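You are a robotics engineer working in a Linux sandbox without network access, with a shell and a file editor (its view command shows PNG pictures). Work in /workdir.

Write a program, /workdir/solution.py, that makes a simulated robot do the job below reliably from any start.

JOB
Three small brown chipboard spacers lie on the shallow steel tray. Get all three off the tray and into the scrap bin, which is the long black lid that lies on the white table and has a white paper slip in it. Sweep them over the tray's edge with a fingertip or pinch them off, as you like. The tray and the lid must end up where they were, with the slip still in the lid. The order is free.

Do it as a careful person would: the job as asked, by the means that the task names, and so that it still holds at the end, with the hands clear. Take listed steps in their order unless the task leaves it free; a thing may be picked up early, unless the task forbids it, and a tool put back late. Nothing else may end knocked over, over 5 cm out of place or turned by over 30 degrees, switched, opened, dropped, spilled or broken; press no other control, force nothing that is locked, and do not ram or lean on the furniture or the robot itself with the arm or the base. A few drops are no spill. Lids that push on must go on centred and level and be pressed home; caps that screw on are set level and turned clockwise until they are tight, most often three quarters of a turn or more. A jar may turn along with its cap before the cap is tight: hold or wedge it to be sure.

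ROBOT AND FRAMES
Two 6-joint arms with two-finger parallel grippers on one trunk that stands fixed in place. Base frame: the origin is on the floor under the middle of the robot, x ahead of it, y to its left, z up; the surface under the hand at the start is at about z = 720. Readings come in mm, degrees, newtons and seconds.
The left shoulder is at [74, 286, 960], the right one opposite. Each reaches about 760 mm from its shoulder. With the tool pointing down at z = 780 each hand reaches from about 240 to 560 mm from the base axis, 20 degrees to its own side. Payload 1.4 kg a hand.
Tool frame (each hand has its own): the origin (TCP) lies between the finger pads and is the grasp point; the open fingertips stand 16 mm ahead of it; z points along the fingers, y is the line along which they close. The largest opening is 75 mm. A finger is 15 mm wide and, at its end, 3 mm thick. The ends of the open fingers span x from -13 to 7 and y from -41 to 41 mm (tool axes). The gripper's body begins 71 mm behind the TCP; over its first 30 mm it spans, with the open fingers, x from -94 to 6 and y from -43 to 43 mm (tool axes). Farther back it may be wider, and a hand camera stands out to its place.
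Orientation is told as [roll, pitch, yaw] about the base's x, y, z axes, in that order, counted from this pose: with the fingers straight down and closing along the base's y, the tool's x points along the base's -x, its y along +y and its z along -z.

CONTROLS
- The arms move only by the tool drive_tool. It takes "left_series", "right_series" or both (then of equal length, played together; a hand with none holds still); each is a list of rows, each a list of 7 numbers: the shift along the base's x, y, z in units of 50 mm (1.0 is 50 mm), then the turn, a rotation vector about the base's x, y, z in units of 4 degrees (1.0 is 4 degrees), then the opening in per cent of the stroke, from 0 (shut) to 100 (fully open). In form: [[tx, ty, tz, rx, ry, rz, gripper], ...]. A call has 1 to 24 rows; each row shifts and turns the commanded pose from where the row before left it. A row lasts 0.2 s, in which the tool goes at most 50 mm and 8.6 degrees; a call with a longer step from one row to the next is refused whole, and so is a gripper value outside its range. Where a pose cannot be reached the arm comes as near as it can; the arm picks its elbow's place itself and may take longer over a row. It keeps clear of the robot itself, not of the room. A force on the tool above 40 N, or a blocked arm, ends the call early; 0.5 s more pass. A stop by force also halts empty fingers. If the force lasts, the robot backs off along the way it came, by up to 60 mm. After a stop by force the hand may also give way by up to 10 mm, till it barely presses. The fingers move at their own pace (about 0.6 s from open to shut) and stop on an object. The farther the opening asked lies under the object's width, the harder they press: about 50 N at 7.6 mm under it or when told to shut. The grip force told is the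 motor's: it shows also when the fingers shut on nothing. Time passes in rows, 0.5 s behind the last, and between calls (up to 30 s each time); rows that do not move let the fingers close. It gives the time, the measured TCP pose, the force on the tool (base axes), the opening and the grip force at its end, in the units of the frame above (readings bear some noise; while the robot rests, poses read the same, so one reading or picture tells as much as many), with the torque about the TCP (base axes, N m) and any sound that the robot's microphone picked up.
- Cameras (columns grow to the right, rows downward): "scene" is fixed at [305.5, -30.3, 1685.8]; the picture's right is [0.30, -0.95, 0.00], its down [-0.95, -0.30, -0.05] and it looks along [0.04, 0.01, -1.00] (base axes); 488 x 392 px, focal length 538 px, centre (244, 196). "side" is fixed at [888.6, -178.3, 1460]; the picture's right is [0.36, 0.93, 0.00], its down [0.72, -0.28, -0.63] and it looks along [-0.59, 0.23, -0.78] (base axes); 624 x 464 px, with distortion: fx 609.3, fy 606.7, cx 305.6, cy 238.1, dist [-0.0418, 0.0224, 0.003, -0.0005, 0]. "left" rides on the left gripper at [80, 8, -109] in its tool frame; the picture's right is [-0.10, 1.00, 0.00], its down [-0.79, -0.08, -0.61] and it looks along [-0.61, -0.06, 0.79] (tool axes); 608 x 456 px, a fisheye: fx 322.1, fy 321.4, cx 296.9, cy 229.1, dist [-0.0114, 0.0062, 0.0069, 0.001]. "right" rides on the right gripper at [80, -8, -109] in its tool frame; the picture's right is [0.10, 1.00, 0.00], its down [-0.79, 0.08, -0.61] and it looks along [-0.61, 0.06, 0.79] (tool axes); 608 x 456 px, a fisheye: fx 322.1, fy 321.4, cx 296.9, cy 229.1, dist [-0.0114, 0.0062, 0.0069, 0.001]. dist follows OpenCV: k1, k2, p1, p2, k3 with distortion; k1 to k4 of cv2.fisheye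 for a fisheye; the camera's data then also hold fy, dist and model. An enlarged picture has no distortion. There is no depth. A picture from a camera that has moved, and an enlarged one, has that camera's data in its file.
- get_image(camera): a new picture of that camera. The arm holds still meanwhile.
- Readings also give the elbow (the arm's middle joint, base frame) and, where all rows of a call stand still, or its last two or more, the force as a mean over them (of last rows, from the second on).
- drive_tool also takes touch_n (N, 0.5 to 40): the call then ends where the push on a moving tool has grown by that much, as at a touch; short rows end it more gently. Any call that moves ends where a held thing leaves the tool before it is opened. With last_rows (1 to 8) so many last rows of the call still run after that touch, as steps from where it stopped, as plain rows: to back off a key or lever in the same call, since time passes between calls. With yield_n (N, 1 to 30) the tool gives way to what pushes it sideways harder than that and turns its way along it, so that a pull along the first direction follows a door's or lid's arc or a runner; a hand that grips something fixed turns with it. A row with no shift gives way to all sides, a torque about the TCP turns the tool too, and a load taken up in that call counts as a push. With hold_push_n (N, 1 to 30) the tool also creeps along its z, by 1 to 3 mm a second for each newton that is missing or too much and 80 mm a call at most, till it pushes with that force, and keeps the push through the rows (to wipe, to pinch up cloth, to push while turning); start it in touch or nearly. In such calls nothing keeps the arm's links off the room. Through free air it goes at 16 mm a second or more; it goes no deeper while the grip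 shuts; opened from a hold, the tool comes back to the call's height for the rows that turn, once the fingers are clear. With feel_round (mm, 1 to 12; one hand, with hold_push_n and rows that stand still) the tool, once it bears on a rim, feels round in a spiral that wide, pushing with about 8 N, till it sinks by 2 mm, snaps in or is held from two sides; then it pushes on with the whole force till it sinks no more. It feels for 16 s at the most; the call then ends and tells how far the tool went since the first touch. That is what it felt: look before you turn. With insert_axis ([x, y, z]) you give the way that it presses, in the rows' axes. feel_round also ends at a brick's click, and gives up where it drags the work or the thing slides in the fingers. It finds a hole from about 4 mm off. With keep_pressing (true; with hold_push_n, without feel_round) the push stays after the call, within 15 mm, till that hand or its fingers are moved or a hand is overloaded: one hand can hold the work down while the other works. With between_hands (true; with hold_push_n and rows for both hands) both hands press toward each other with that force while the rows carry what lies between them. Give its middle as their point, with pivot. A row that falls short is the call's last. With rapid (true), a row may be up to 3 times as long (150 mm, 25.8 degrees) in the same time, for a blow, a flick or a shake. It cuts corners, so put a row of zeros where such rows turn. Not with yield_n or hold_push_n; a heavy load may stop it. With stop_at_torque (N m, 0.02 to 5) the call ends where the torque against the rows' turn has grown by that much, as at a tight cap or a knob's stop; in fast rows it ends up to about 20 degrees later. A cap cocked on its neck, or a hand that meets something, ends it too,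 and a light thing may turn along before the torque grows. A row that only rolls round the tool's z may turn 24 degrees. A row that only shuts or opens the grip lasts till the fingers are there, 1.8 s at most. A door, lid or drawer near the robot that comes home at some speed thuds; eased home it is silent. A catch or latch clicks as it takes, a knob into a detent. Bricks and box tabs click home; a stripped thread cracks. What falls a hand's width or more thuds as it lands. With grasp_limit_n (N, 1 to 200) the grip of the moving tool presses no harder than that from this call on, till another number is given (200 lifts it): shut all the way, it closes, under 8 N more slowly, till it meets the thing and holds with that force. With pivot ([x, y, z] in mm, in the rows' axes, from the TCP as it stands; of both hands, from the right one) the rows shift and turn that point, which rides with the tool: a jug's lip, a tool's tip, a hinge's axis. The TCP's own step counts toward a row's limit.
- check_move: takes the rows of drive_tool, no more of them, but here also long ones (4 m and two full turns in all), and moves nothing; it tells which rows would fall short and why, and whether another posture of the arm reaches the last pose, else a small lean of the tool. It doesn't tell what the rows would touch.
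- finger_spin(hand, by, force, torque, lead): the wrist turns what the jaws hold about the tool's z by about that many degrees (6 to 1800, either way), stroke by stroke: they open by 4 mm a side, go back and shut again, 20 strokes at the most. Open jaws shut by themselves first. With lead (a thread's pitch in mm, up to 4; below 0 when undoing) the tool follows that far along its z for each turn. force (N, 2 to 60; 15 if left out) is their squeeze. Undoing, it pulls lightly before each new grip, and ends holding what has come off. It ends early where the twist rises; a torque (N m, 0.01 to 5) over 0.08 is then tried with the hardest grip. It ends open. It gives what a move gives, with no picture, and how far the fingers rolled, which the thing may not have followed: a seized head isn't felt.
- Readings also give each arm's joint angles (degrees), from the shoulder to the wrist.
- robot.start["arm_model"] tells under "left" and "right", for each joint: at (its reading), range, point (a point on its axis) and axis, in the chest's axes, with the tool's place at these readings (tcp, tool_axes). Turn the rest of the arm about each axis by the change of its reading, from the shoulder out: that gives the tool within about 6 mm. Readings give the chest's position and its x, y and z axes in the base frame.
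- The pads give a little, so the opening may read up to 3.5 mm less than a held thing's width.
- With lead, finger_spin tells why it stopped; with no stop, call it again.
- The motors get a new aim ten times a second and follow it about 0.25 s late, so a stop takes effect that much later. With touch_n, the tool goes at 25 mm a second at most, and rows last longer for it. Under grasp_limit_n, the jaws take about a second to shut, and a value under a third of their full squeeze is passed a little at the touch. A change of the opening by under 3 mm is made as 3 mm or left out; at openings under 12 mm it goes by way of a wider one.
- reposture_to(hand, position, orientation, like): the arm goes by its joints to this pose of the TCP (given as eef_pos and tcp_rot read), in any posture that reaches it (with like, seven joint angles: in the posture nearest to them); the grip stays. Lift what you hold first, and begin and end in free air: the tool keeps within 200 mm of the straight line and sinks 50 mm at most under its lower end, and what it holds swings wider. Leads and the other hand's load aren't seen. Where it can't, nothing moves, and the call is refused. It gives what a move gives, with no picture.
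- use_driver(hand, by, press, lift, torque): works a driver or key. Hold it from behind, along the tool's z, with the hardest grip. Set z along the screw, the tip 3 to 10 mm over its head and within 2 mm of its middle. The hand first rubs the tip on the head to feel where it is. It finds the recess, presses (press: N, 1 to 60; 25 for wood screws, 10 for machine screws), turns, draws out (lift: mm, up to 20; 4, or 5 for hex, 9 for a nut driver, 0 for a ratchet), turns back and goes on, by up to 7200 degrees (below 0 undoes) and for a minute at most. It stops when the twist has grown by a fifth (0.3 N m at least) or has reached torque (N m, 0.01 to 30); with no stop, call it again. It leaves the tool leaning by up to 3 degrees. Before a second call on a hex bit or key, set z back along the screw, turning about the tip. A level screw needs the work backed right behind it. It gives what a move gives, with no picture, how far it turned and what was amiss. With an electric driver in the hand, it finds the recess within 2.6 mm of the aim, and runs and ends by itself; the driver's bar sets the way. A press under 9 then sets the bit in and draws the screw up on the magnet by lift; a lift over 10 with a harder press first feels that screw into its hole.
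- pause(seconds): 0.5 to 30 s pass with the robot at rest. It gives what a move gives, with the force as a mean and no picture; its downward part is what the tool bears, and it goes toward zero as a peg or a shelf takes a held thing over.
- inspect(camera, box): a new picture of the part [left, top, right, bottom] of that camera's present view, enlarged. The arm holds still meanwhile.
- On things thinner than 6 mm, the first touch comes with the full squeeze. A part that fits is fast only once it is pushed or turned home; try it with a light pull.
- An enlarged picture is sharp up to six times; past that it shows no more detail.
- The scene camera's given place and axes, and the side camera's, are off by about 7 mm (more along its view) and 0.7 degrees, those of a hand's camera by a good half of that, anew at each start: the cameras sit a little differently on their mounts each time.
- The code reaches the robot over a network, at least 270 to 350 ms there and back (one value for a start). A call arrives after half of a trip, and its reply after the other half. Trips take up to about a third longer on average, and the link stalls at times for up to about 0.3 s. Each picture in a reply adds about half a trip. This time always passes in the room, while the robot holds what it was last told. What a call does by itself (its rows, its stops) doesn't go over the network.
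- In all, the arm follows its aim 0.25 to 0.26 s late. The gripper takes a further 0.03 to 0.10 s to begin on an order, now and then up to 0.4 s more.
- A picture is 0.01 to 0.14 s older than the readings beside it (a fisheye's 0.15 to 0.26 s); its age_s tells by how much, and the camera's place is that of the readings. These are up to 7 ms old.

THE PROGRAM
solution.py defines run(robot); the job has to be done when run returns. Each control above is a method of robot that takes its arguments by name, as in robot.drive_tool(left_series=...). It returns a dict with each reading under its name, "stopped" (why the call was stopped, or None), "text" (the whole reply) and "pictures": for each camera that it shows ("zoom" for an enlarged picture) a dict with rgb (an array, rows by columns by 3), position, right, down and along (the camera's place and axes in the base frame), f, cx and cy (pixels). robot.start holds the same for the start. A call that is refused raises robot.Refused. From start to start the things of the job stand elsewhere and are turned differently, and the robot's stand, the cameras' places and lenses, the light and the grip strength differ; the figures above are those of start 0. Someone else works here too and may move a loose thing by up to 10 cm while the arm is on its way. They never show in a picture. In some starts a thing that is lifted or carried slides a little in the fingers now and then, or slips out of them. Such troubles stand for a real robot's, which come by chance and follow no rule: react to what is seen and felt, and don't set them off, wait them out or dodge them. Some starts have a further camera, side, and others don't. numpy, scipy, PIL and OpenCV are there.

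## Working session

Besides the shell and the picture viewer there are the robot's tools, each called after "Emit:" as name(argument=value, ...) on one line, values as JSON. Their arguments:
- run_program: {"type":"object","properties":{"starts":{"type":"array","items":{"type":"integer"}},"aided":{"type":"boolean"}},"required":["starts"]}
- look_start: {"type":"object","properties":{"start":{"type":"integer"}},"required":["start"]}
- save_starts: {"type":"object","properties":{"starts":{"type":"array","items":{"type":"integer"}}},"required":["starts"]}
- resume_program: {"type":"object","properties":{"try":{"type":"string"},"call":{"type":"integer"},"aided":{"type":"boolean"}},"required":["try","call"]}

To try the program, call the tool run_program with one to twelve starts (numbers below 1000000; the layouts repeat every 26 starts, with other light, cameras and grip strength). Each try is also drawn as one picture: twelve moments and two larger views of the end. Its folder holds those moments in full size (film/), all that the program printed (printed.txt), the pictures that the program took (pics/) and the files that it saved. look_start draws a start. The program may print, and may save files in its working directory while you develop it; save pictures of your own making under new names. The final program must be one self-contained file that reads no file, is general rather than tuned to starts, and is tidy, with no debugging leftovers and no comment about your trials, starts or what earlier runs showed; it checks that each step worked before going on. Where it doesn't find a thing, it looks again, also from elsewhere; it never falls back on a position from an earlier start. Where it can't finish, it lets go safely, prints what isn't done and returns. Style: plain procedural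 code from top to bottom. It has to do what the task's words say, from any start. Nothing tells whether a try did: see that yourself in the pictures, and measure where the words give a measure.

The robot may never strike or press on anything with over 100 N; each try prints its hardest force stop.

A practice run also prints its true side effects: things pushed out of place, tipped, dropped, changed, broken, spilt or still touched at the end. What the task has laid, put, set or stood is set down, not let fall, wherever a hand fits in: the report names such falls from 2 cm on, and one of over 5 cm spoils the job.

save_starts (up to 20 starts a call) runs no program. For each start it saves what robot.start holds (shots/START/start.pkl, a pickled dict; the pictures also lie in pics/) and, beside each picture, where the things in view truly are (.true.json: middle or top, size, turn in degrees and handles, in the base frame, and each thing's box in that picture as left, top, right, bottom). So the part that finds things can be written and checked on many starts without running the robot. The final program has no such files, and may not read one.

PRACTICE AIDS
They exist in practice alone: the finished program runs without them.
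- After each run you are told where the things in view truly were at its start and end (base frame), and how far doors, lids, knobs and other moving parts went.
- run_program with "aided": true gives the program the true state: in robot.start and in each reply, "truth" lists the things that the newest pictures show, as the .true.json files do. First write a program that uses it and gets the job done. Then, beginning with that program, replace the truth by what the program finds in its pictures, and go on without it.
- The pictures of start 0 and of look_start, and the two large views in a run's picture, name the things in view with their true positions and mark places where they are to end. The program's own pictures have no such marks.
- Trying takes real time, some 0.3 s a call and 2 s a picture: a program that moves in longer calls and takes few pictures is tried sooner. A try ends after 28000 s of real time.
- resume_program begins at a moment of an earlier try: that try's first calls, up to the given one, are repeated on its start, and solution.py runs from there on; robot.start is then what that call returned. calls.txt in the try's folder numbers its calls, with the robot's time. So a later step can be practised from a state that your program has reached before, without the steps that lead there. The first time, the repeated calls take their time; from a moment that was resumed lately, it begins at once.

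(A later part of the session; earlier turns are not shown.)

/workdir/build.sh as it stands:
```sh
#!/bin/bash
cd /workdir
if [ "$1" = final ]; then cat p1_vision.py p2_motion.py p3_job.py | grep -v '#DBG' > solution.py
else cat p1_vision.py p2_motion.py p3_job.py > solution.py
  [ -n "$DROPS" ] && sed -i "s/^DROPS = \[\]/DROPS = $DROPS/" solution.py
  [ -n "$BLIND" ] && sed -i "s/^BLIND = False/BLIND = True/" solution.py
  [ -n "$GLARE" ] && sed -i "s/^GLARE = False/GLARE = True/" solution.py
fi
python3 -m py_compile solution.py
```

```bash
cd /workdir && cat p3_job.py
```

```text
# ---------------------------------------------------------------- looking

def tell(reply):  #DBG
    if "truth" in reply:  #DBG
        things = reply["truth"]  #DBG
        things = things["things"] if isinstance(things, dict) and "things" in things else things  #DBG
        log("   TRUTH", *sorted("%s%s/%s%s" % (t["name"].split()[-1], str([round(c) for c in t["centre"]]).replace(" ", ""), round(t.get("yaw", 0)), "/tilt%s" % t["tilt"] if t.get("tilt") else "") for t in things if "pack" not in t["name"]))  #DBG
def corrected(rig, camera, pic):
    """The picture, with a hand camera's pose put right for its mount and for the arm's known error."""
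    if camera not in HANDS:
        return pic
    place, arm = read_pose(rig["reply"], camera)[0], rig[camera]
    lever = pic["position"] + arm["mount"] @ camera_axes(pic) - place
    return dict(pic, position=place + arm["rise"] * UP + arm["tilt"] @ lever,
                **{name: arm["tilt"] @ pic[name] for name in ("right", "down", "along")})


def take(rig, camera):
    reply = rig["robot"].get_image(camera=camera)
    tell(reply)  #DBG
    return corrected(rig, camera, develop(reply["pictures"][camera], rig["tint"][camera]))


def close_up(rig, camera, thing, size):
    """An enlarged picture, with an exposure of its own, of an oblong of that size round the thing."""
    start = rig["robot"].start
    lens = start["pictures"][camera]
    if camera in HANDS:
        lens = dict(lens, position=lens["position"] + rig[camera]["mount"] @ camera_axes(lens))
        thing = carried(thing, true_pose(rig, camera), read_pose(start, camera))
    uv = project(lens, thing[0] + outline(size, 5.0)[0] @ thing[1].T)
    last = np.array(lens["rgb"].shape[1::-1]) - 1
    first = np.clip(uv.min(0), 0, last - 60)
    box = np.r_[first, np.clip(uv.max(0), first + 60, last)].astype(int)
    pic = rig["robot"].inspect(camera=camera, box=box.tolist())["pictures"]["zoom"]
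    return corrected(rig, camera, develop(pic, rig["tint"][camera]))


def read_scene(rig, camera, known):
    """Lid, tray, slips, spacers to move (todo) and in the lid (done), and the lid's used places; or None."""
    pic = take(rig, camera)
    pair = camera in HANDS and known and find_again(pic, known) or find_lid_and_tray(pic, known)
    if not pair:
        return None
    lid, tray = pair
    todo = spacers_on_tray(close_up(rig, camera, tray, TRAY + 30), tray)
    if GLARE and camera not in HANDS: todo = []  #DBG
    done, strays = spacers_off_tray(pic, lid, tray)
    return {"camera": camera, "lid": lid, "tray": tray, "slips": list(filter(None, [find_slip(pic, lid)])),
            "todo": todo + strays[:max(COUNT - len(todo) - len(done), 0)], "done": done,
            "used": known["used"] if known else []}


def find_again(pic, scene):
    """Lid and tray, if the picture shows the tray near to where the scene has it; else None."""
    tray, rim = settle(pic, tray_score, scene["tray"], (45, 45), 7.5)
    log("   again: tray", np.round(apart(tray, scene["tray"]), 1), round(rim, 2))  #DBG
    return ((scene["lid"][0] + tray[0] - scene["tray"][0], scene["lid"][1]), tray) if rim > 0.65 else None


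def lookouts(rig, hand, known):
    """Poses for a hand's camera: over the tray if its place is known, else over the table."""
    if known:
        tip = np.array([*known["tray"][0][:2], CARRY_Z + 45])
        poses = [eased(rig, hand, pose_for(rig, hand, tip, known["tray"][1] @ yawed(side))) for side in (90.0, -90.0)]
    else:
        poses = [(np.array([330.0, y if hand == "left" else -y, 1000.0]), turn((0, -pitch, 0)) @ DOWN)
                 for y, pitch in itertools.product((240, 40), (8, 26))]
    return [pose for pose in poses if strain(rig, hand, (pose[0][None], pose[1][None]))[0] < 60]


def survey(rig, known, laid):
    """The best reading of the scene, from as many places as it takes to account for all spacers."""
    def count(scene):
        return len(scene["todo"]) + max(len(scene["done"]), laid)

    best = None
    for hand in HANDS:
        park(rig, hand)
    if BLIND: rig["tint"].pop("scene", 0), rig["tint"].pop("side", 0)  #DBG
    for camera in (name for name in ("scene", "side", *HANDS) if name in rig["tint"]):
        for pose in lookouts(rig, camera, best or known) if camera in HANDS else [None]:
            if best and (best["todo"] or count(best) >= COUNT):
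                break
            if pose and travel(rig, camera, pose, STROKE):
                come_to_rest(rig, camera)
            scene = read_scene(rig, camera, best or known)
            if scene and (best is None or scene["todo"] or count(scene) > count(best)):
                best = scene
        if camera in HANDS:
            park(rig, camera)
    return best


def measure(rig, hand, spacer):
    """The spacer's whole pose as the resting hand sees it, or None if it isn't about there."""
    return fit_spacer(close_up(rig, hand, spacer, SPACER + 24), spacer)


def correct_arm(rig, hand, spacer, rotvec, top):
    """Learns that the hand is turned by rotvec more than was thought, and that the spacer is at the height top."""
    arm, place = rig[hand], true_pose(rig, hand)[0]
    centre, axes = carried(spacer, (place, np.eye(3)), (place, turn(rotvec)))
    arm.update(tilt=turn(rotvec) @ arm["tilt"], rise=arm["rise"] + top - centre[2], levelled=True)
    return np.array([*centre[:2], top]), axes


def shifted(scene, shift):
    """The scene, moved over the table."""
    def move(thing):
        return thing[0] + shift * [1, 1, 0], thing[1]

    return dict(scene, **{name: move(scene[name]) for name in ("lid", "tray")},
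                **{name: list(map(move, scene[name])) for name in ("slips", "todo", "done")})


# ---------------------------------------------------------------- the job

def sight(rig, hand, scene, spacer):
    """Goes over the spacer. Gives the scene and the spacer as this hand sees them, or None.

    A spacer that lies flat shows the arm's error; the tray has to bear that out.
    """
    _, shift, lean, opening = plan_grip(rig, hand, scene, spacer)
    if not travel(rig, hand, hover(rig, hand, *grip_pose(spacer, shift, lean)), opening):
        return None
    come_to_rest(rig, hand)
    found = spot_spacer(close_up(rig, hand, spacer, SPACER + 80), spacer)
    found = found and measure(rig, hand, found)
    if not found:
        return None
    arm, error = rig[hand], turn_between(spacer[1], found[1])
    log("   found", found[0], "error", error)  #DBG
    before, views = dict(arm), [found]
    if np.linalg.norm(error[:2]) < (3.5 if arm["levelled"] else 8):
        views.insert(0, correct_arm(rig, hand, found, error * [1, 1, abs(error[2]) < 9], spacer[0][2]))
    for seen in views:
        offset = seen[0] - spacer[0]
        log("   sighted", seen[0], "off", offset, "tilt", turn_between(rig[hand]["tilt"], np.eye(3)), "rise", round(rig[hand]["rise"], 1))  #DBG
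        if spacer[0][2] < LID_RIM_Z:
            return shifted(scene, offset), seen
        pair = find_again(take(rig, hand), shifted(scene, offset))
        if pair:
            by_tray = pair[1][0] - scene["tray"][0]
            return shifted(scene, offset if np.linalg.norm((by_tray - offset)[:2]) < 10 else by_tray), seen
        arm.update(before)
    return None


def pinch(rig, hand, spacer, shift, lean, opening):
    """Lines the fingers up with the spacer, lowers them round it and shuts them. True if they hold it."""
    tip, frame = grip_pose(spacer, shift, lean)
    for _ in range(4):
        aim = steer(rig, hand, tip + CHECK_HEIGHT * UP, frame)
        if not drive(rig, hand, [eased(rig, hand, raised(aim, 18)), aim], opening, 7.0):
            return False
        come_to_rest(rig, hand)
        spacer = measure(rig, hand, spacer)
        if spacer is None:
            return False
        tip, frame = grip_pose(spacer, shift, lean)
        off = (tip_of(rig, hand) - tip - (tip_of(rig, hand) - tip)[2] * UP) @ spacer[1]
        twist = turn_between(true_pose(rig, hand)[1], frame @ DOWN) @ spacer[1]
        log("   off", off, round((tip_of(rig, hand) - tip)[2], 1), "twist", twist)  #DBG
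        if abs(off[0]) < 6 and abs(off[1]) < (opening - SPACER[1]) / 5 + 0.5 and (np.abs(twist) < (1.2, 3, 3)).all():
            break
    else:
        return False
    height = touch_down(rig, hand, tip[2])
    log("   touch", round(height, 1))  #DBG
    return height < 7 and drive(rig, hand, [rig[hand]["aim"]], 0.0, grasp_limit_n=SQUEEZE_N) and holds(rig, hand)


def set_down(rig, hand, tip, frame):
    """Lifts the pinched spacer, carries it over tip and lowers it there. True if it rests there."""
    if not (rise_clear(rig, hand) and holds(rig, hand) and travel(rig, hand, hover(rig, hand, tip, frame), pace=18.0)):
        return False
    for height in (h for h in (40, 12) if tip[2] + h < CARRY_Z - 10):
        aim = steer(rig, hand, tip + height * UP, frame)
        if not (holds(rig, hand) and drive(rig, hand, [eased(rig, hand, aim) if height > 12 else aim], pace=10.0)):
            return False
        off = tip_of(rig, hand) - tip - height * UP
        log("   lower", height, off)  #DBG
        if np.linalg.norm(off[:2]) > 12 or off[2] > 14:
            return False
    height = touch_down(rig, hand, tip[2])
    log("   laid", round(height, 1), tip_of(rig, hand) - tip)  #DBG
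    return height < 15


def move_spacer(rig, hand, scene, spacer):
    """Takes one spacer into the lid, or back to its place if the way there is blocked. True if it is in."""
    view = sight(rig, hand, scene, spacer)
    if view is None:
        log("FAILED sight")  #DBG
        return False
    scene, spacer = view
    _, shift, lean, opening = plan_grip(rig, hand, scene, spacer)
    log("   grip plan", round(_, 1), shift, lean, opening)  #DBG
    grip = grip_pose(spacer, shift, lean)
    if not pinch(rig, hand, spacer, shift, lean, opening):
        log("FAILED pinch")  #DBG
        return False
    for _ in range(3):
        _, tip, frame = plan_lay(rig, hand, scene, spacer, grip)
        log("   lay plan", round(_, 1), tip, (tip - scene["lid"][0]) @ scene["lid"][1], turn_between(frame, scene["lid"][1]))  #DBG
        if DROPS:  #DBG
            d = DROPS.pop(0)  #DBG
            if d:  #DBG
                rise_clear(rig, hand); a = rig[hand]["aim"]; way = (tip - grip[0]) * [1, 1, 0]  #DBG
                step = way / np.linalg.norm(way) * d if np.isscalar(d) else scene["lid"][1] @ np.array([*d, 0.0])  #DBG
                drive(rig, hand, [eased(rig, hand, (a[0] + step, a[1]))], pace=18.0); drive(rig, hand, [rig[hand]["aim"]], 50.0); log("DROPPED", d); return False  #DBG
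        done = set_down(rig, hand, tip, frame)
        if not done: log("FAILED lay")  #DBG
        if not holds(rig, hand):
            return False
        scene["used"].append(carried(carried(spacer, grip, (tip, frame)), scene["lid"], ORIGIN))
        if done:
            return True
    set_down(rig, hand, *grip)
    return False


def report(first, last, laid):
    """Prints whatever isn't as the job asks."""
    if last is None:
        print("Not done: the lid and the tray can't be found.")
        return
    faults = []
    if last["todo"]:
        faults.append("%d spacer(s) still lie outside the lid" % len(last["todo"]))
    elif max(len(last["done"]), laid) < COUNT:
        faults.append("only %d spacer(s) can be seen in the lid" % len(last["done"]))
    if first["camera"] == last["camera"] and first["camera"] not in HANDS:
        for name in ("lid", "tray"):
            distance, angle = apart(first[name], last[name])
            if distance > 25 or angle > 10:
                faults.append("the %s has moved by %.0f mm and %.0f degrees" % (name, distance, angle))
        if first["slips"] and not last["slips"]:
            faults.append("the slip can't be seen in the lid")
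    print("Not done: " + "; ".join(faults) + "." if faults else "All spacers are in the lid.")


def clear_tray(rig):
    """Looks, moves a spacer and looks again, till none is left outside the lid."""
    laid, failures = 0, []
    first = scene = survey(rig, None, laid)
    for _ in range(ROUNDS):
        if scene: log("survey", scene["camera"], "lid", scene["lid"][0], "tray", scene["tray"][0], "slip", len(scene["slips"]), "todo", *[s[0] for s in scene["todo"]], "done", *[s[0] for s in scene["done"]])  #DBG
        if scene is None or not scene["todo"]:
            break
        hand, spacer = choose(rig, scene, failures)
        if move_spacer(rig, hand, scene, spacer):
            laid += 1
        else:
            failures.append((hand, spacer))
        let_go(rig, hand)
        scene = survey(rig, scene, laid)
    report(first, scene, laid)


def run(robot):
    np.set_printoptions(precision=1, suppress=True, linewidth=250)  #DBG
    rig = make_rig(robot)
    try:
        clear_tray(rig)
    except robot.Refused as refusal:
        print("Not done: the spacers may not all be in the lid, for a call was refused:", refusal)
        for hand in HANDS:
            rig[hand]["aim"] = read_pose(rig["reply"], hand)
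            let_go(rig, hand)
            park(rig, hand)
```

```bash
cd /workdir && ls runs | tail -8 && cut -c1-260 runs/024_start28/log.txt | grep -v '^      ' | head -120; cat runs/024_start28/printed.txt
```

```text
023_start58
023_start61
023_start63
023_start64
024_start28
024_start40
024_start41
024_start49
mount left [ 0.  -5.2  3.5]
mount right [-2.5 -0.8 -7. ]
   TRUTH core[500,-385,729]/90 dish[507,-225,783]/112 lid[441,-63,748]/-158 offcut[452,-247,782]/-158 offcut[507,-225,782]/-158 offcut[563,-202,782]/-158
   lid/tray [437.1 -72.2 776. ] 0.85 0.85 2.0
   lid/tray [376.9 477.4 776. ] 0.43 0.62 0.0
   on tray 3 [True, True, True] [796, 795, 793]
survey scene lid [437.1 -72.2 776. ] tray [ 500.  -232.8  790. ] slip 1 todo [ 446.4 -256.3  784. ] [ 502.7 -233.9  784. ] [ 559.  -211.5  784. ] done
   option right [ 502.7 -233.9  784. ] 112 8.0
   option right [ 502.7 -233.9  784. ] -68 8.0
   found [ 508.9 -218.7  785.6] error [ 0.2  1.3 -2.7]
   sighted [ 508.4 -218.9  784. ] off [ 5.7 15.   0. ] tilt [ 0.2  1.3 -2.7] rise -1.5
   TRUTH core[500,-385,729]/90 dish[507,-225,783]/112 lid[441,-63,748]/-158 offcut[452,-247,782]/-158 offcut[507,-225,782]/-158 offcut[563,-202,782]/-158 slip[370,-24,725]/0
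   again: tray [5.6 0.6] 0.9
   grip plan 0.0 0.0 [-0.  0.  0.] 54.0
   off [-0.8 -2.2 -0. ] 19.4 twist [-0.2 -0.2  0.1]
   touch -0.2
   lay plan 4.2 [ 457.9 -128.6  724. ] [-72.  12. -52.] [-0.  0. -0.]
DROPPED (110, -135)
   TRUTH core[500,-385,729]/90 dish[508,-225,783]/112 lid[441,-63,748]/-158 offcut[452,-248,782]/-158 offcut[563,-202,782]/-158 offcut[594,-74,722]/-157
   lid/tray [437.1 -72.2 776. ] 0.85 0.84 2.3333333333333335
   lid/tray [376.9 477.4 776. ] 0.43 0.63 0.0
   on tray 2 [True, True] [795, 792]
survey scene lid [437.1 -72.2 776. ] tray [ 500.  -232.8  790. ] slip 1 todo [ 446.5 -256.6  784. ] [ 559.2 -211.7  784. ] [589.4 -83.8 724. ] done
   option right [ 446.5 -256.6  784. ] -68 8.0
   option right [ 446.5 -256.6  784. ] 112 8.2
   option right [ 559.2 -211.7  784. ] 112 12.0
   found [ 453.3 -242.9  783.9] error [ 0.1 -0.  -0.1]
   sighted [ 453.4 -242.8  784. ] off [ 6.9 13.8  0. ] tilt [ 0.3  1.3 -2.8] rise -1.4
   TRUTH core[500,-385,729]/90 dish[508,-225,783]/112 lid[441,-63,748]/-158 offcut[452,-248,782]/-158 offcut[563,-202,782]/-158 offcut[594,-74,722]/-157 slip[370,-24,725]/0
   again: tray [5.2 0.6] 0.94
   grip plan 8.0 0.0 [-0.  0.  0.] 46.0
   off [ 0.1 -4.9 -0. ] 19.4 twist [-0.5 -0.1  0.1]
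   off [ 0.8  0.7 -0. ] 15.3 twist [-0.1 -0.1  0.1]
   touch -0.5
   lay plan 4.2 [ 481.4 -121.   724. ] [-72. -12. -52.] [ 0.  0. -0.]
   lower 40 [2.4 3.2 3. ]
   lower 12 [0.5 0.2 0.2]
   laid 0.2 [1.4 0.6 0.2]
   let go at 1.6
   TRUTH core[500,-385,729]/90 dish[507,-225,783]/112 lid[441,-63,748]/-158 offcut[477,-132,726]/-158 offcut[563,-202,782]/-158 offcut[594,-74,722]/-157
   lid/tray [437.2 -70.8 776. ] 0.85 0.82 2.0
   lid/tray [376.9 477.4 776. ] 0.43 0.63 0.0
   on tray 2 [True] [792]
survey scene lid [437.2 -70.8 776. ] tray [ 500.5 -234.   790. ] slip 1 todo [ 558.9 -212.1  784. ] [589.5 -84.4 724. ] done [ 471.2 -140.8  728. ]
   option right [ 558.9 -212.1  784. ] 112 12.0
   option right [ 558.9 -212.1  784. ] -68 13.8
   found [ 563.7 -195.8  784.5] error [-0.1 -0.1  0.1]
   sighted [ 563.8 -196.   784. ] off [ 4.9 16.1  0. ] tilt [ 0.2  1.2 -2.7] rise -1.8
   TRUTH core[500,-385,729]/90 dish[507,-225,783]/112 lid[441,-63,748]/-158 offcut[477,-132,726]/-158 offcut[563,-202,782]/-158 offcut[594,-74,722]/-157 slip[371,-24,725]/0 tray[944,-322,1028]/95 tray[944,-322,804]/95 tray[944,-322,916]/95 tray[944,-328,748]/8
   again: tray [5.3 0. ] 0.9
   grip plan 12.0 0.0 [-0.  0.  0.] 42.0
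   off [-0.3 -0.5 -0. ] 16.1 twist [0.3 0.2 0.5]
   touch 0.3
   lay plan 6.8 [448.9 -39.2 724. ] [ 12. -12. -52.] [-0.  0. -0.]
   lower 40 [ 3.5  4.5 14.1]
FAILED lay
   lay plan 9.3 [418.3  39.1 724. ] [ 96. -12. -52.] [-0.  0. -0.]
   lower 40 [-1.7  1.3 -0.5]
   lower 12 [3.5 2.2 3.4]
   laid 1.6 [4.2 2.1 1.6]
   let go at 1.4
   TRUTH core[500,-385,729]/90 dish[507,-226,783]/112 lid[442,-63,748]/-158 offcut[423,28,726]/-158 offcut[477,-132,726]/-158 offcut[594,-74,722]/-157
   lid/tray [437.9 -70.5 776. ] 0.85 0.81 1.6666666666666667
   lid/tray [375.6 478.  776. ] 0.43 0.63 0.0
   on tray 1 [] []
survey scene lid [437.9 -70.5 776. ] tray [ 498.9 -233.2  790. ] slip 1 todo [590.1 -84.1 724. ] done [ 471.9 -140.5  728. ] [419.9  19.5 728. ]
   option right [590.1 -84.1 724. ] 112 141.0
   option right [590.1 -84.1 724. ] -68 151.7
   found [595.1 -64.6 726.9] error [-0.3  0.5 -0.6]
   sighted [594.4 -65.3 724. ] off [ 4.2 18.8  0. ] tilt [-0.1  1.7 -3.3] rise -4.5
   grip plan 238.1 -20.0 [-6. -5.  0.] 42.0
FAILED pinch
   TRUTH core[500,-385,729]/90 lid[441,-63,748]/-158 offcut[423,28,726]/-159 offcut[477,-132,726]/-158 offcut[594,-74,722]/-157
   lid/tray [436.7 -71.  776. ] 0.85 0.82 1.6666666666666667
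   lid/tray [375.6 478.  776. ] 0.43 0.62 0.0
   on tray 1 [] []
survey scene lid [436.7 -71.  776. ] tray [ 499.3 -234.4  790. ] slip 1 todo [591.  -84.6 724. ] done [ 470.7 -141.   728. ] [418.7  21.  728. ]
   option right [591.  -84.6 724. ] 112 117.9
   option right [591.  -84.6 724. ] -68 135.3
   found [594.2 -65.8 724.1] error [ 0.1 -0.   0.1]
   sighted [594.2 -65.6 724. ] off [ 3.2 19.   0. ] tilt [-0.   1.7 -3.2] rise -4.7
   grip plan 234.2 -20.0 [-6.  0.  0.] 42.0
FAILED pinch
   TRUTH core[500,-385,729]/90 dish[506,-226,783]/112 lid[441,-63,748]/-158 offcut[422,28,726]/-158 offcut[476,-133,726]/-158 offcut[594,-74,722]/-157
   lid/tray [437.2 -72.1 776. ] 0.85 0.8 1.6666666666666667
   lid/tray [376.9 477.4 776. ] 0.43 0.62 0.0
   on tray 1 [] []
survey scene lid [437.2 -72.1 776. ] tray [ 499.3 -234.4  790. ] slip 1 todo [589.4 -83.7 724. ] done [ 471.2 -142.1  728. ] [419.2  19.9 728. ]
   option right [589.4 -83.7 724. ] -68 131.1
   option right [589.4 -83.7 724. ] 112 142.7
   found [595.2 -67.9 723.5] error [0.2 0.8 0. ]
   sighted [593.6 -67.4 724. ] off [ 4.2 16.3  0. ] tilt [ 0.2  2.5 -3.2] rise -4.2
   grip plan 197.9 10.0 [  6. -20.   0.] 38.0
   off [-0.  -4.2 -0. ] 29.4 twist [ 3.2 -0.3 -0.3]
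   off [-0.1 -7.  -0. ] 13.9 twist [ 2.4 -0.4 -0.1]
   off [-0.8 -0.6 -0. ] 29.3 twist [ 4.6 -0.1 -0.5]
   off [-0.4  0.  -0. ] 19.6 twist [ 4.1 -0.3 -0.2]
FAILED pinch
   TRUTH core[500,-385,729]/90 dish[506,-226,783]/112 lid[440,-64,748]/-158 offcut[421,27,726]/-158 offcut[476,-133,726]/-158 offcut[596,-73,722]/-156
   lid/tray [435.4 -72.8 776. ] 0.85 0.85 1.6666666666666667
   lid/tray [378.1 477.3 776. ] 0.43 0.62 0.0
   on tray 1 [] []
survey scene lid [435.4 -72.8 776. ] tray [ 498.2 -234.9  790. ] slip 1 todo [591.6 -84.4 724. ] done [ 471.4 -142.8  728. ] [417.4  19.2 728. ]
   option right [591.6 -84.4 724. ] -68 120.3
   option right [591.6 -84.4 724. ] 112 133.1
   found [595.1 -66.1 723.8] error [ 0.  -0.  -0.7]
   sighted [595.4 -66.1 724. ] off [ 3.8 18.3  0. ] tilt [ 0.3  2.5 -3.9] rise -4.0
   grip plan 224.3 0.0 [  6. -20.   0.] 42.0
FAILED pinch
   TRUTH core[500,-385,729]/90 dish[506,-226,783]/112 lid[440,-64,748]/-158 offcut[421,27,726]/-158 offcut[476,-133,726]/-158 offcut[596,-73,722]/-156
   lid/tray [435.4 -72.8 776. ] 0.85 0.85 1.6666666666666667
   lid/tray [378.1 477.3 776. ] 0.43 0.63 0.0
   on tray 1 [] []
survey scene lid [435.4 -72.8 776. ] tray [ 498.2 -234.9  790. ] slip 1 todo [591.6 -84.4 724. ] done [ 471.4 -142.8  728. ] [417.4  19.2 728. ]
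   option right [591.6 -84.4 724. ] 112 131.7
   option right [591.6 -84.4 724. ] -68 144.5
   found [595.6 -63.1 724.7] error [-0.7 -0.9 -0. ]
   sighted [597.6 -64.6 724. ] off [ 5.9 19.8  0. ] tilt [-0.4  1.6 -4. ] rise -4.5
   grip plan 258.3 -20.0 [-6.  0.  0.] 46.0
FAILED pinch
Not done: 1 spacer(s) still lie outside the lid.
```

```bash
cd /workdir && ./build.sh final && echo OK && grep -n -i 'DBG\|log(\|truth\|DROPS\|BLIND\|GLARE\|open(' solution.py; wc -l solution.py; python3 -m pyflakes solution.py 2>&1 | head; awk 'length>120{print FILENAME": "FNR": "length}' solution.py; grep -n -B4 -A2 '^def corrected\|^# ------' solution.py | head -100; grep -n -B2 -A30 'lower 40 \[ 3.5' runs/024_start28/log.txt | cut -c1-250 | head -12; grep -n -B8 'lower 40 \[ 3.5' runs/024_start28/log.txt | cut -c1-250
```

```text
OK
146:                light=np.log(np.clip(grey / max(np.percentile(grey, 92), 1), 0.1, 1.3)))
198:        sides = [np.log(pixels(pic, "colour", (uv + sign * across).reshape(len(uv), -1, 2)) + 15) for sign in (1, -1)]
401:    """The spacers on the tray whose edges show as well as their colour, for glare may look brown."""
956 solution.py
python3.13: No module named pyflakes
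39-CHECK_HEIGHT = 16.0                     # their height for the last look before a pinch
40-ROUNDS = 15
41-
42-
43:# ---------------------------------------------------------------- geometry
44-
45-def turn(rotvec):
--
100-        normals.append(np.tile(sign * np.eye(3)[across], (len(side), 1)))
101-    return np.vstack(points), np.vstack(normals)
102-
103-
104:# ---------------------------------------------------------------- pictures
105-
106-def project(pic, points):
--
178-    washed_out = (r > 243) & (r - b > 14) & (warmth < most) & (hue > 0.15) & (hue < 1.15)
179-    return washed_out | (warmth > least) & (warmth < most) & (hue > 0.15) & (hue < 0.8) & (r > 45)
180-
181-
182:# ---------------------------------------------------------------- finding things
183-
184-def mount_error(pic, tool, opening):
--
418-            strays.append(on_table)
419-    return done, strays
420-
421-
422:# ---------------------------------------------------------------- the arms
423-
424-def read_pose(reply, hand):
--
608-                drive(rig, hand, [raised(arm["aim"], step)])
609-        drive(rig, hand, [arm["aim"]], RELEASE)
610-
611-
612:# ---------------------------------------------------------------- choosing where to grip and to lay
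613-
614-def walls_of(thing, size, width, top):
--
709-            best = min(best, (cost, hand, spacer), key=lambda choice: choice[0])
710-    return best[1:]
711-
712-
713:# ---------------------------------------------------------------- looking
714-
715:def corrected(rig, camera, pic):
716-    """The picture, with a hand camera's pose put right for its mount and for the arm's known error."""
717-    if camera not in HANDS:
--
816-    return dict(scene, **{name: move(scene[name]) for name in ("lid", "tray")},
817-                **{name: list(map(move, scene[name])) for name in ("slips", "todo", "done")})
818-
819-
820:# ---------------------------------------------------------------- the job
821-
822-def sight(rig, hand, scene, spacer):
96-      126.8 right aim [448.9 -39.2 839.8] read [444.5, -37.5, 835.8] [-0.2, 0.5, 114.2] tip [444.3 -37.5 818. ] F [5.2, 4.2, -0.8] w 29.5 q4 62.8 65.3  
97-      128.9 right aim [453.3 -40.8 785.8] read [452.1, -34.9, 795.9] [-2.3, 0.2, 114.0] tip [452.4 -34.7 778.1] F [-3.0, -2.1, 2.3] w 29.5 q4 67.6 56.0  
98:   lower 40 [ 3.5  4.5 14.1]
99-FAILED lay
100-   lay plan 9.3 [418.3  39.1 724. ] [ 96. -12. -52.] [-0.  0. -0.]
101-      131.9 right aim [453.3 -40.8 849.8] read [447.3, -39.3, 842.3] [-0.8, 0.6, 114.0] tip [447.2 -39.3 824.5] F [1.8, 0.9, -2.7] w 29.5 q4 62.6 65.7  
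102-      133.9 right aim [418.3  39.1 839.8] read [413.6, 41.9, 847.0] [-1.4, 0.2, 114.4] tip [413.6  42.1 829.2] F [-8.8, -10.7, -0.9] w 29.5 q4 42.5 75.1  
103-      136.1 right aim [423.   36.2 774.6] read [416.7, 40.4, 781.3] [-0.5, 0.7, 113.8] tip [416.6  40.3 763.5] F [-1.3, 0.4, 0.2] w 29.5 q4 48.4 65.4  
104-   lower 40 [-1.7  1.3 -0.5]
105-      137.5 right aim [424.6  34.9 747.1] read [421.7, 41.2, 757.2] [-1.4, 0.4, 113.7] tip [421.8  41.3 739.4] F [-4.2, -3.8, 1.9] w 29.5 q4 50.3 60.8  
106-   lower 12 [3.5 2.2 3.4]
107-      139.2 right aim [424.6  34.9 728.7] read [422.0, 40.7, 743.3] [-1.4, 0.5, 113.7] tip [422.1  40.8 725.5] F [-4.0, -5.3, 4.4] w 29.5 q4 50.7 59.0  
90-      118.0 right aim [ 565.3 -196.8  782.4] read [566.9, -194.2, 797.8] [-1.4, 0.9, 114.8] tip [ 567.  -194.2  780. ] F [3.3, 1.6, 4.8] w 41.9 q4 50.8 64.9  
91-      118.9 right aim [ 565.3 -196.8  785.4] read [566.6, -194.5, 797.9] [-1.3, 0.9, 114.8] tip [ 566.7 -194.5  780.1] F [-2.7, 0.1, 2.0] w 41.9 q4 50.9 64.9  
92-   touch 0.3
93-      120.7 right aim [ 565.3 -196.8  785.4] read [567.8, -193.8, 797.9] [-1.8, 1.2, 114.8] tip [ 568.1 -193.9  780.1] F [-1.0, -0.7, 1.6] w 29.5 q4 51.5 64.1  
94-   lay plan 6.8 [448.9 -39.2 724. ] [ 12. -12. -52.] [-0.  0. -0.]
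95-      123.8 right aim [ 565.3 -196.8  849.8] read [561.6, -197.5, 847.1] [0.3, 0.7, 114.7] tip [ 561.3 -197.6  829.3] F [-8.2, -2.3, -1.9] w 29.5 q4 41.8 76.7  
96-      126.8 right aim [448.9 -39.2 839.8] read [444.5, -37.5, 835.8] [-0.2, 0.5, 114.2] tip [444.3 -37.5 818. ] F [5.2, 4.2, -0.8] w 29.5 q4 62.8 65.3  
97-      128.9 right aim [453.3 -40.8 785.8] read [452.1, -34.9, 795.9] [-2.3, 0.2, 114.0] tip [452.4 -34.7 778.1] F [-3.0, -2.1, 2.3] w 29.5 q4 67.6 56.0  
98:   lower 40 [ 3.5  4.5 14.1]
```

Emit:
run_program(starts=[70001,70002,70003,70004,70005,70006,70007,70008,70009,70010,70011,70012], aided=false)

```text
start 70001: the program ran to its end; ended at 182 s after 97 calls; force stops 0; side effects: none; picture: runs/025_start70001/film.png
truly, at the start (base frame, mm): chipboard offcut middle [339.0, -95.0, 782.0], turned 116.0 degrees; long black lid middle [470.0, 36.0, 748.0], turned 116.0 degrees; chipboard offcut middle [313.0, -41.0, 782.0], turned 116.0 degrees; chipboard offcut middle [287.0, 13.0, 782.0], turned 116.0 degrees; steel glue dish middle [313.0, -41.0, 783.0], turned 26.0 degrees; white paper slip middle [504.0, 109.0, 725.0], its own corners [[555.0, 106.0, 724.0], [533.0, 151.0, 724.0], [453.0, 112.0, 724.0], [474.0, 67.0, 724.0]], 100% lying open; empty tape core middle [450.0, -338.0, 729.0], turned 90.0 degrees
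truly, at the end (base frame, mm): chipboard offcut middle [414.0, -13.0, 726.0], turned 116.0 degrees; long black lid middle [470.0, 36.0, 748.0], turned 116.0 degrees; chipboard offcut middle [396.0, 24.0, 726.0], turned 115.0 degrees; chipboard offcut middle [487.0, 23.0, 726.0], turned 161.0 degrees; empty tape core middle [450.0, -338.0, 729.0], turned 90.0 degrees
All spacers are in the lid.

start 70002: the program ran to its end; ended at 163 s after 89 calls; force stops 0; side effects: none; picture: runs/025_start70002/film.png
truly, at the start (base frame, mm): chipboard offcut middle [493.0, -87.0, 782.0], turned -176.0 degrees; long black lid middle [419.0, 83.0, 748.0], turned -175.0 degrees; chipboard offcut middle [433.0, -91.0, 782.0], turned -176.0 degrees; chipboard offcut middle [373.0, -96.0, 782.0], turned -176.0 degrees; steel glue dish middle [433.0, -91.0, 783.0], turned 95.0 degrees; white paper slip middle [364.0, 141.0, 725.0], its own corners [[385.0, 188.0, 724.0], [335.0, 184.0, 724.0], [342.0, 95.0, 724.0], [392.0, 98.0, 724.0]], 100% lying open; empty tape core middle [349.0, -220.0, 729.0], turned 90.0 degrees
truly, at the end (base frame, mm): chipboard offcut middle [425.0, 90.0, 726.0], turned -175.0 degrees; long black lid middle [419.0, 83.0, 748.0], turned -175.0 degrees; chipboard offcut middle [435.0, 8.0, 726.0], turned -175.0 degrees; chipboard offcut middle [413.0, 177.0, 726.0], turned -175.0 degrees; empty tape core middle [349.0, -220.0, 729.0], turned 90.0 degrees; white paper slip middle [364.0, 141.0, 725.0], its own corners [[385.0, 188.0, 724.0], [335.0, 184.0, 724.0], [342.0, 95.0, 724.0], [392.0, 98.0, 724.0]], 100% lying open
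All spacers are in the lid.

start 70003: the program ran to its end; ended at 202 s after 104 calls; force stops 0; side effects: none; picture: runs/025_start70003/film.png
truly, at the start (base frame, mm): chipboard offcut middle [429.0, -87.0, 782.0], turned 107.0 degrees; long black lid middle [578.0, 22.0, 748.0], turned 107.0 degrees; chipboard offcut middle [411.0, -29.0, 782.0], turned 107.0 degrees; chipboard offcut middle [393.0, 28.0, 782.0], turned 107.0 degrees; steel glue dish middle [411.0, -29.0, 783.0], turned 17.0 degrees; empty tape core middle [450.0, -277.0, 729.0], turned 90.0 degrees; white paper slip middle [623.0, 89.0, 725.0], its own corners [[673.0, 78.0, 724.0], [659.0, 126.0, 724.0], [573.0, 100.0, 724.0], [587.0, 52.0, 724.0]], 100% lying open
truly, at the end (base frame, mm): chipboard offcut middle [504.0, -23.0, 726.0], turned 107.0 degrees; long black lid middle [578.0, 22.0, 748.0], turned 107.0 degrees; chipboard offcut middle [502.0, 27.0, 726.0], turned 106.0 degrees; chipboard offcut middle [505.0, 23.0, 731.0], turned 107.0 degrees; empty tape core middle [450.0, -277.0, 729.0], turned 90.0 degrees
Not done: only 2 spacer(s) can be seen in the lid.

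start 70004: the program ran to its end; ended at 169 s after 90 calls; force stops 0; side effects: none; picture: runs/025_start70004/film.png
truly, at the start (base frame, mm): chipboard offcut middle [320.0, -101.0, 782.0], turned 115.0 degrees; long black lid middle [452.0, 28.0, 748.0], turned 115.0 degrees; chipboard offcut middle [294.0, -47.0, 782.0], turned 115.0 degrees; chipboard offcut middle [269.0, 7.0, 782.0], turned 115.0 degrees; steel glue dish middle [294.0, -47.0, 783.0], turned 25.0 degrees; empty tape core middle [322.0, -270.0, 729.0], turned 90.0 degrees; white paper slip middle [487.0, 101.0, 725.0], its own corners [[538.0, 98.0, 724.0], [516.0, 143.0, 724.0], [435.0, 104.0, 724.0], [457.0, 59.0, 724.0]], 100% lying open
truly, at the end (base frame, mm): chipboard offcut middle [517.0, 87.0, 726.0], turned 116.0 degrees; long black lid middle [452.0, 28.0, 748.0], turned 116.0 degrees; chipboard offcut middle [373.0, 9.0, 726.0], turned 115.0 degrees; chipboard offcut middle [444.0, 40.0, 726.0], turned 115.0 degrees; empty tape core middle [322.0, -270.0, 729.0], turned 90.0 degrees
All spacers are in the lid.

start 70005: the program ran to its end; ended at 141 s after 82 calls; force stops 0; side effects: none; picture: runs/025_start70005/film.png
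truly, at the start (base frame, mm): chipboard offcut middle [505.0, 383.0, 782.0], turned -46.0 degrees; long black lid middle [422.0, 218.0, 748.0], turned -46.0 degrees; chipboard offcut middle [547.0, 340.0, 782.0], turned -46.0 degrees; chipboard offcut middle [589.0, 297.0, 782.0], turned -46.0 degrees; steel glue dish middle [547.0, 340.0, 783.0], turned -136.0 degrees; white paper slip middle [413.0, 138.0, 725.0], its own corners [[363.0, 124.0, 724.0], [398.0, 89.0, 724.0], [462.0, 152.0, 724.0], [428.0, 187.0, 724.0]], 100% lying open; empty tape core middle [450.0, -167.0, 729.0], turned 90.0 degrees
truly, at the end (base frame, mm): chipboard offcut middle [377.0, 186.0, 726.0], turned -46.0 degrees; long black lid middle [422.0, 218.0, 748.0], turned -46.0 degrees; chipboard offcut middle [430.0, 248.0, 726.0], turned -45.0 degrees; chipboard offcut middle [313.0, 129.0, 726.0], turned -46.0 degrees; steel glue dish middle [549.0, 339.0, 783.0], turned -135.0 degrees
All spacers are in the lid.

start 70006: the program ran to its end; ended at 161 s after 92 calls; force stops 0; side effects: none; picture: runs/025_start70006/film.png
truly, at the start (base frame, mm): chipboard offcut middle [323.0, 84.0, 782.0], turned 78.0 degrees; long black lid middle [507.0, 105.0, 748.0], turned 78.0 degrees; chipboard offcut middle [336.0, 143.0, 782.0], turned 78.0 degrees; chipboard offcut middle [349.0, 202.0, 782.0], turned 78.0 degrees; steel glue dish middle [336.0, 143.0, 783.0], turned -12.0 degrees; empty tape core middle [487.0, -220.0, 729.0], turned 90.0 degrees; white paper slip middle [579.0, 141.0, 725.0], its own corners [[618.0, 107.0, 724.0], [628.0, 156.0, 724.0], [540.0, 175.0, 724.0], [530.0, 127.0, 724.0]], 100% lying open
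truly, at the end (base frame, mm): chipboard offcut middle [431.0, 101.0, 726.0], turned 77.0 degrees; long black lid middle [507.0, 105.0, 748.0], turned 78.0 degrees; chipboard offcut middle [441.0, 151.0, 726.0], turned 82.0 degrees; chipboard offcut middle [516.0, 82.0, 726.0], turned 77.0 degrees; steel glue dish middle [335.0, 143.0, 783.0], turned -13.0 degrees
All spacers are in the lid.

start 70007: the program ran to its end; ended at 161 s after 94 calls; force stops 0; side effects: none; picture: runs/025_start70007/film.png
truly, at the start (base frame, mm): chipboard offcut middle [265.0, 60.0, 782.0], turned 86.0 degrees; long black lid middle [443.0, 109.0, 748.0], turned 86.0 degrees; chipboard offcut middle [269.0, 120.0, 782.0], turned 86.0 degrees; chipboard offcut middle [273.0, 180.0, 782.0], turned 86.0 degrees; steel glue dish middle [269.0, 120.0, 783.0], turned -4.0 degrees; empty tape core middle [304.0, -270.0, 729.0], turned 90.0 degrees; white paper slip middle [509.0, 156.0, 725.0], its own corners [[552.0, 128.0, 724.0], [555.0, 178.0, 724.0], [465.0, 183.0, 724.0], [462.0, 134.0, 724.0]], 100% lying open
truly, at the end (base frame, mm): chipboard offcut middle [454.0, 97.0, 726.0], turned 86.0 degrees; long black lid middle [443.0, 109.0, 748.0], turned 86.0 degrees; chipboard offcut middle [368.0, 127.0, 726.0], turned 86.0 degrees; chipboard offcut middle [532.0, 81.0, 726.0], turned 86.0 degrees; empty tape core middle [304.0, -270.0, 729.0], turned 90.0 degrees; steel glue dish middle [267.0, 120.0, 783.0], turned -3.0 degrees
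All spacers are in the lid.

start 70008: the program ran to its end; ended at 175 s after 100 calls; force stops 0; side effects: none; picture: runs/025_start70008/film.png
truly, at the start (base frame, mm): chipboard offcut middle [384.0, -156.0, 782.0], turned 131.0 degrees; long black lid middle [478.0, 3.0, 748.0], turned 131.0 degrees; chipboard offcut middle [345.0, -111.0, 782.0], turned 131.0 degrees; chipboard offcut middle [306.0, -65.0, 782.0], turned 131.0 degrees; steel glue dish middle [345.0, -111.0, 783.0], turned 41.0 degrees; white paper slip middle [492.0, 82.0, 725.0], its own corners [[543.0, 93.0, 724.0], [510.0, 130.0, 724.0], [442.0, 72.0, 724.0], [475.0, 34.0, 724.0]], 100% lying open; empty tape core middle [450.0, -416.0, 729.0], turned 90.0 degrees
truly, at the end (base frame, mm): chipboard offcut middle [503.0, -13.0, 726.0], turned 131.0 degrees; long black lid middle [478.0, 3.0, 748.0], turned 131.0 degrees; chipboard offcut middle [429.0, -59.0, 726.0], turned 131.0 degrees; chipboard offcut middle [402.0, -29.0, 726.0], turned 131.0 degrees; empty tape core middle [450.0, -416.0, 729.0], turned 90.0 degrees; steel glue dish middle [344.0, -113.0, 783.0], turned 41.0 degrees
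All spacers are in the lid.

start 70009: the program ran to its end; ended at 166 s after 95 calls; force stops 0; side effects: none; picture: runs/025_start70009/film.png
truly, at the start (base frame, mm): chipboard offcut middle [460.0, -183.0, 782.0], turned -176.0 degrees; long black lid middle [387.0, -13.0, 748.0], turned -176.0 degrees; chipboard offcut middle [400.0, -187.0, 782.0], turned -176.0 degrees; chipboard offcut middle [340.0, -192.0, 782.0], turned -176.0 degrees; steel glue dish middle [400.0, -187.0, 783.0], turned 94.0 degrees; white paper slip middle [332.0, 46.0, 725.0], its own corners [[353.0, 92.0, 724.0], [303.0, 89.0, 724.0], [310.0, -1.0, 724.0], [360.0, 3.0, 724.0]], 100% lying open; empty tape core middle [500.0, -369.0, 729.0], turned 90.0 degrees
truly, at the end (base frame, mm): chipboard offcut middle [405.0, -4.0, 726.0], turned -175.0 degrees; long black lid middle [387.0, -13.0, 748.0], turned -176.0 degrees; chipboard offcut middle [399.0, -85.0, 726.0], turned -176.0 degrees; chipboard offcut middle [389.0, 81.0, 726.0], turned -176.0 degrees; steel glue dish middle [406.0, -188.0, 783.0], turned 94.0 degrees; empty tape core middle [500.0, -369.0, 729.0], turned 90.0 degrees
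All spacers are in the lid.

start 70010: the program ran to its end; ended at 150 s after 87 calls; force stops 0; side effects: none; picture: runs/025_start70010/film.png
truly, at the start (base frame, mm): chipboard offcut middle [267.0, -280.0, 782.0], turned 97.0 degrees; long black lid middle [433.0, -198.0, 748.0], turned 97.0 degrees; chipboard offcut middle [260.0, -221.0, 782.0], turned 97.0 degrees; chipboard offcut middle [252.0, -161.0, 782.0], turned 97.0 degrees; steel glue dish middle [260.0, -221.0, 783.0], turned 7.0 degrees; empty tape core middle [450.0, -453.0, 729.0], turned 90.0 degrees; white paper slip middle [488.0, -140.0, 725.0], its own corners [[536.0, -159.0, 724.0], [530.0, -109.0, 724.0], [441.0, -121.0, 724.0], [447.0, -170.0, 724.0]], 100% lying open
truly, at the end (base frame, mm): chipboard offcut middle [529.0, -210.0, 726.0], turned 97.0 degrees; long black lid middle [433.0, -198.0, 748.0], turned 97.0 degrees; chipboard offcut middle [349.0, -219.0, 726.0], turned 98.0 degrees; chipboard offcut middle [439.0, -209.0, 726.0], turned 98.0 degrees; steel glue dish middle [258.0, -221.0, 783.0], turned 7.0 degrees; empty tape core middle [450.0, -453.0, 729.0], turned 90.0 degrees
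All spacers are in the lid.

start 70011: the program ran to its end; ended at 171 s after 99 calls; force stops 0; side effects: none; picture: runs/025_start70011/film.png
truly, at the start (base frame, mm): chipboard offcut middle [467.0, -115.0, 782.0], turned -165.0 degrees; long black lid middle [363.0, 38.0, 748.0], turned -165.0 degrees; chipboard offcut middle [409.0, -131.0, 782.0], turned -165.0 degrees; chipboard offcut middle [351.0, -146.0, 782.0], turned -165.0 degrees; steel glue dish middle [409.0, -131.0, 783.0], turned 105.0 degrees; empty tape core middle [315.0, -270.0, 729.0], turned 90.0 degrees; white paper slip middle [298.0, 85.0, 725.0], its own corners [[310.0, 135.0, 724.0], [262.0, 122.0, 724.0], [285.0, 35.0, 724.0], [334.0, 48.0, 724.0]], 100% lying open
truly, at the end (base frame, mm): chipboard offcut middle [379.0, 44.0, 726.0], turned -166.0 degrees; long black lid middle [366.0, 40.0, 748.0], turned -166.0 degrees; chipboard offcut middle [375.0, -41.0, 726.0], turned -165.0 degrees; chipboard offcut middle [371.0, 130.0, 726.0], turned -165.0 degrees; empty tape core middle [315.0, -270.0, 729.0], turned 90.0 degrees; steel glue dish middle [414.0, -130.0, 783.0], turned 105.0 degrees
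All spacers are in the lid.

start 70012: the program ran to its end; ended at 169 s after 94 calls; force stops 0; side effects: none; picture: runs/025_start70012/film.png
truly, at the start (base frame, mm): chipboard offcut middle [439.0, 339.0, 782.0], turned 1.0 degrees; long black lid middle [503.0, 166.0, 748.0], turned 1.0 degrees; chipboard offcut middle [499.0, 341.0, 782.0], turned 1.0 degrees; chipboard offcut middle [559.0, 342.0, 782.0], turned 1.0 degrees; steel glue dish middle [499.0, 341.0, 783.0], turned -89.0 degrees; empty tape core middle [450.0, -98.0, 729.0], turned 90.0 degrees; white paper slip middle [555.0, 105.0, 725.0], its own corners [[531.0, 59.0, 724.0], [581.0, 60.0, 724.0], [579.0, 150.0, 724.0], [529.0, 149.0, 724.0]], 100% lying open
truly, at the end (base frame, mm): chipboard offcut middle [491.0, 150.0, 726.0], turned 1.0 degrees; long black lid middle [503.0, 166.0, 748.0], turned 1.0 degrees; chipboard offcut middle [487.0, 236.0, 726.0], turned 1.0 degrees; chipboard offcut middle [480.0, 63.0, 726.0], turned 1.0 degrees; steel glue dish middle [503.0, 342.0, 783.0], turned -89.0 degrees
All spacers are in the lid.
```

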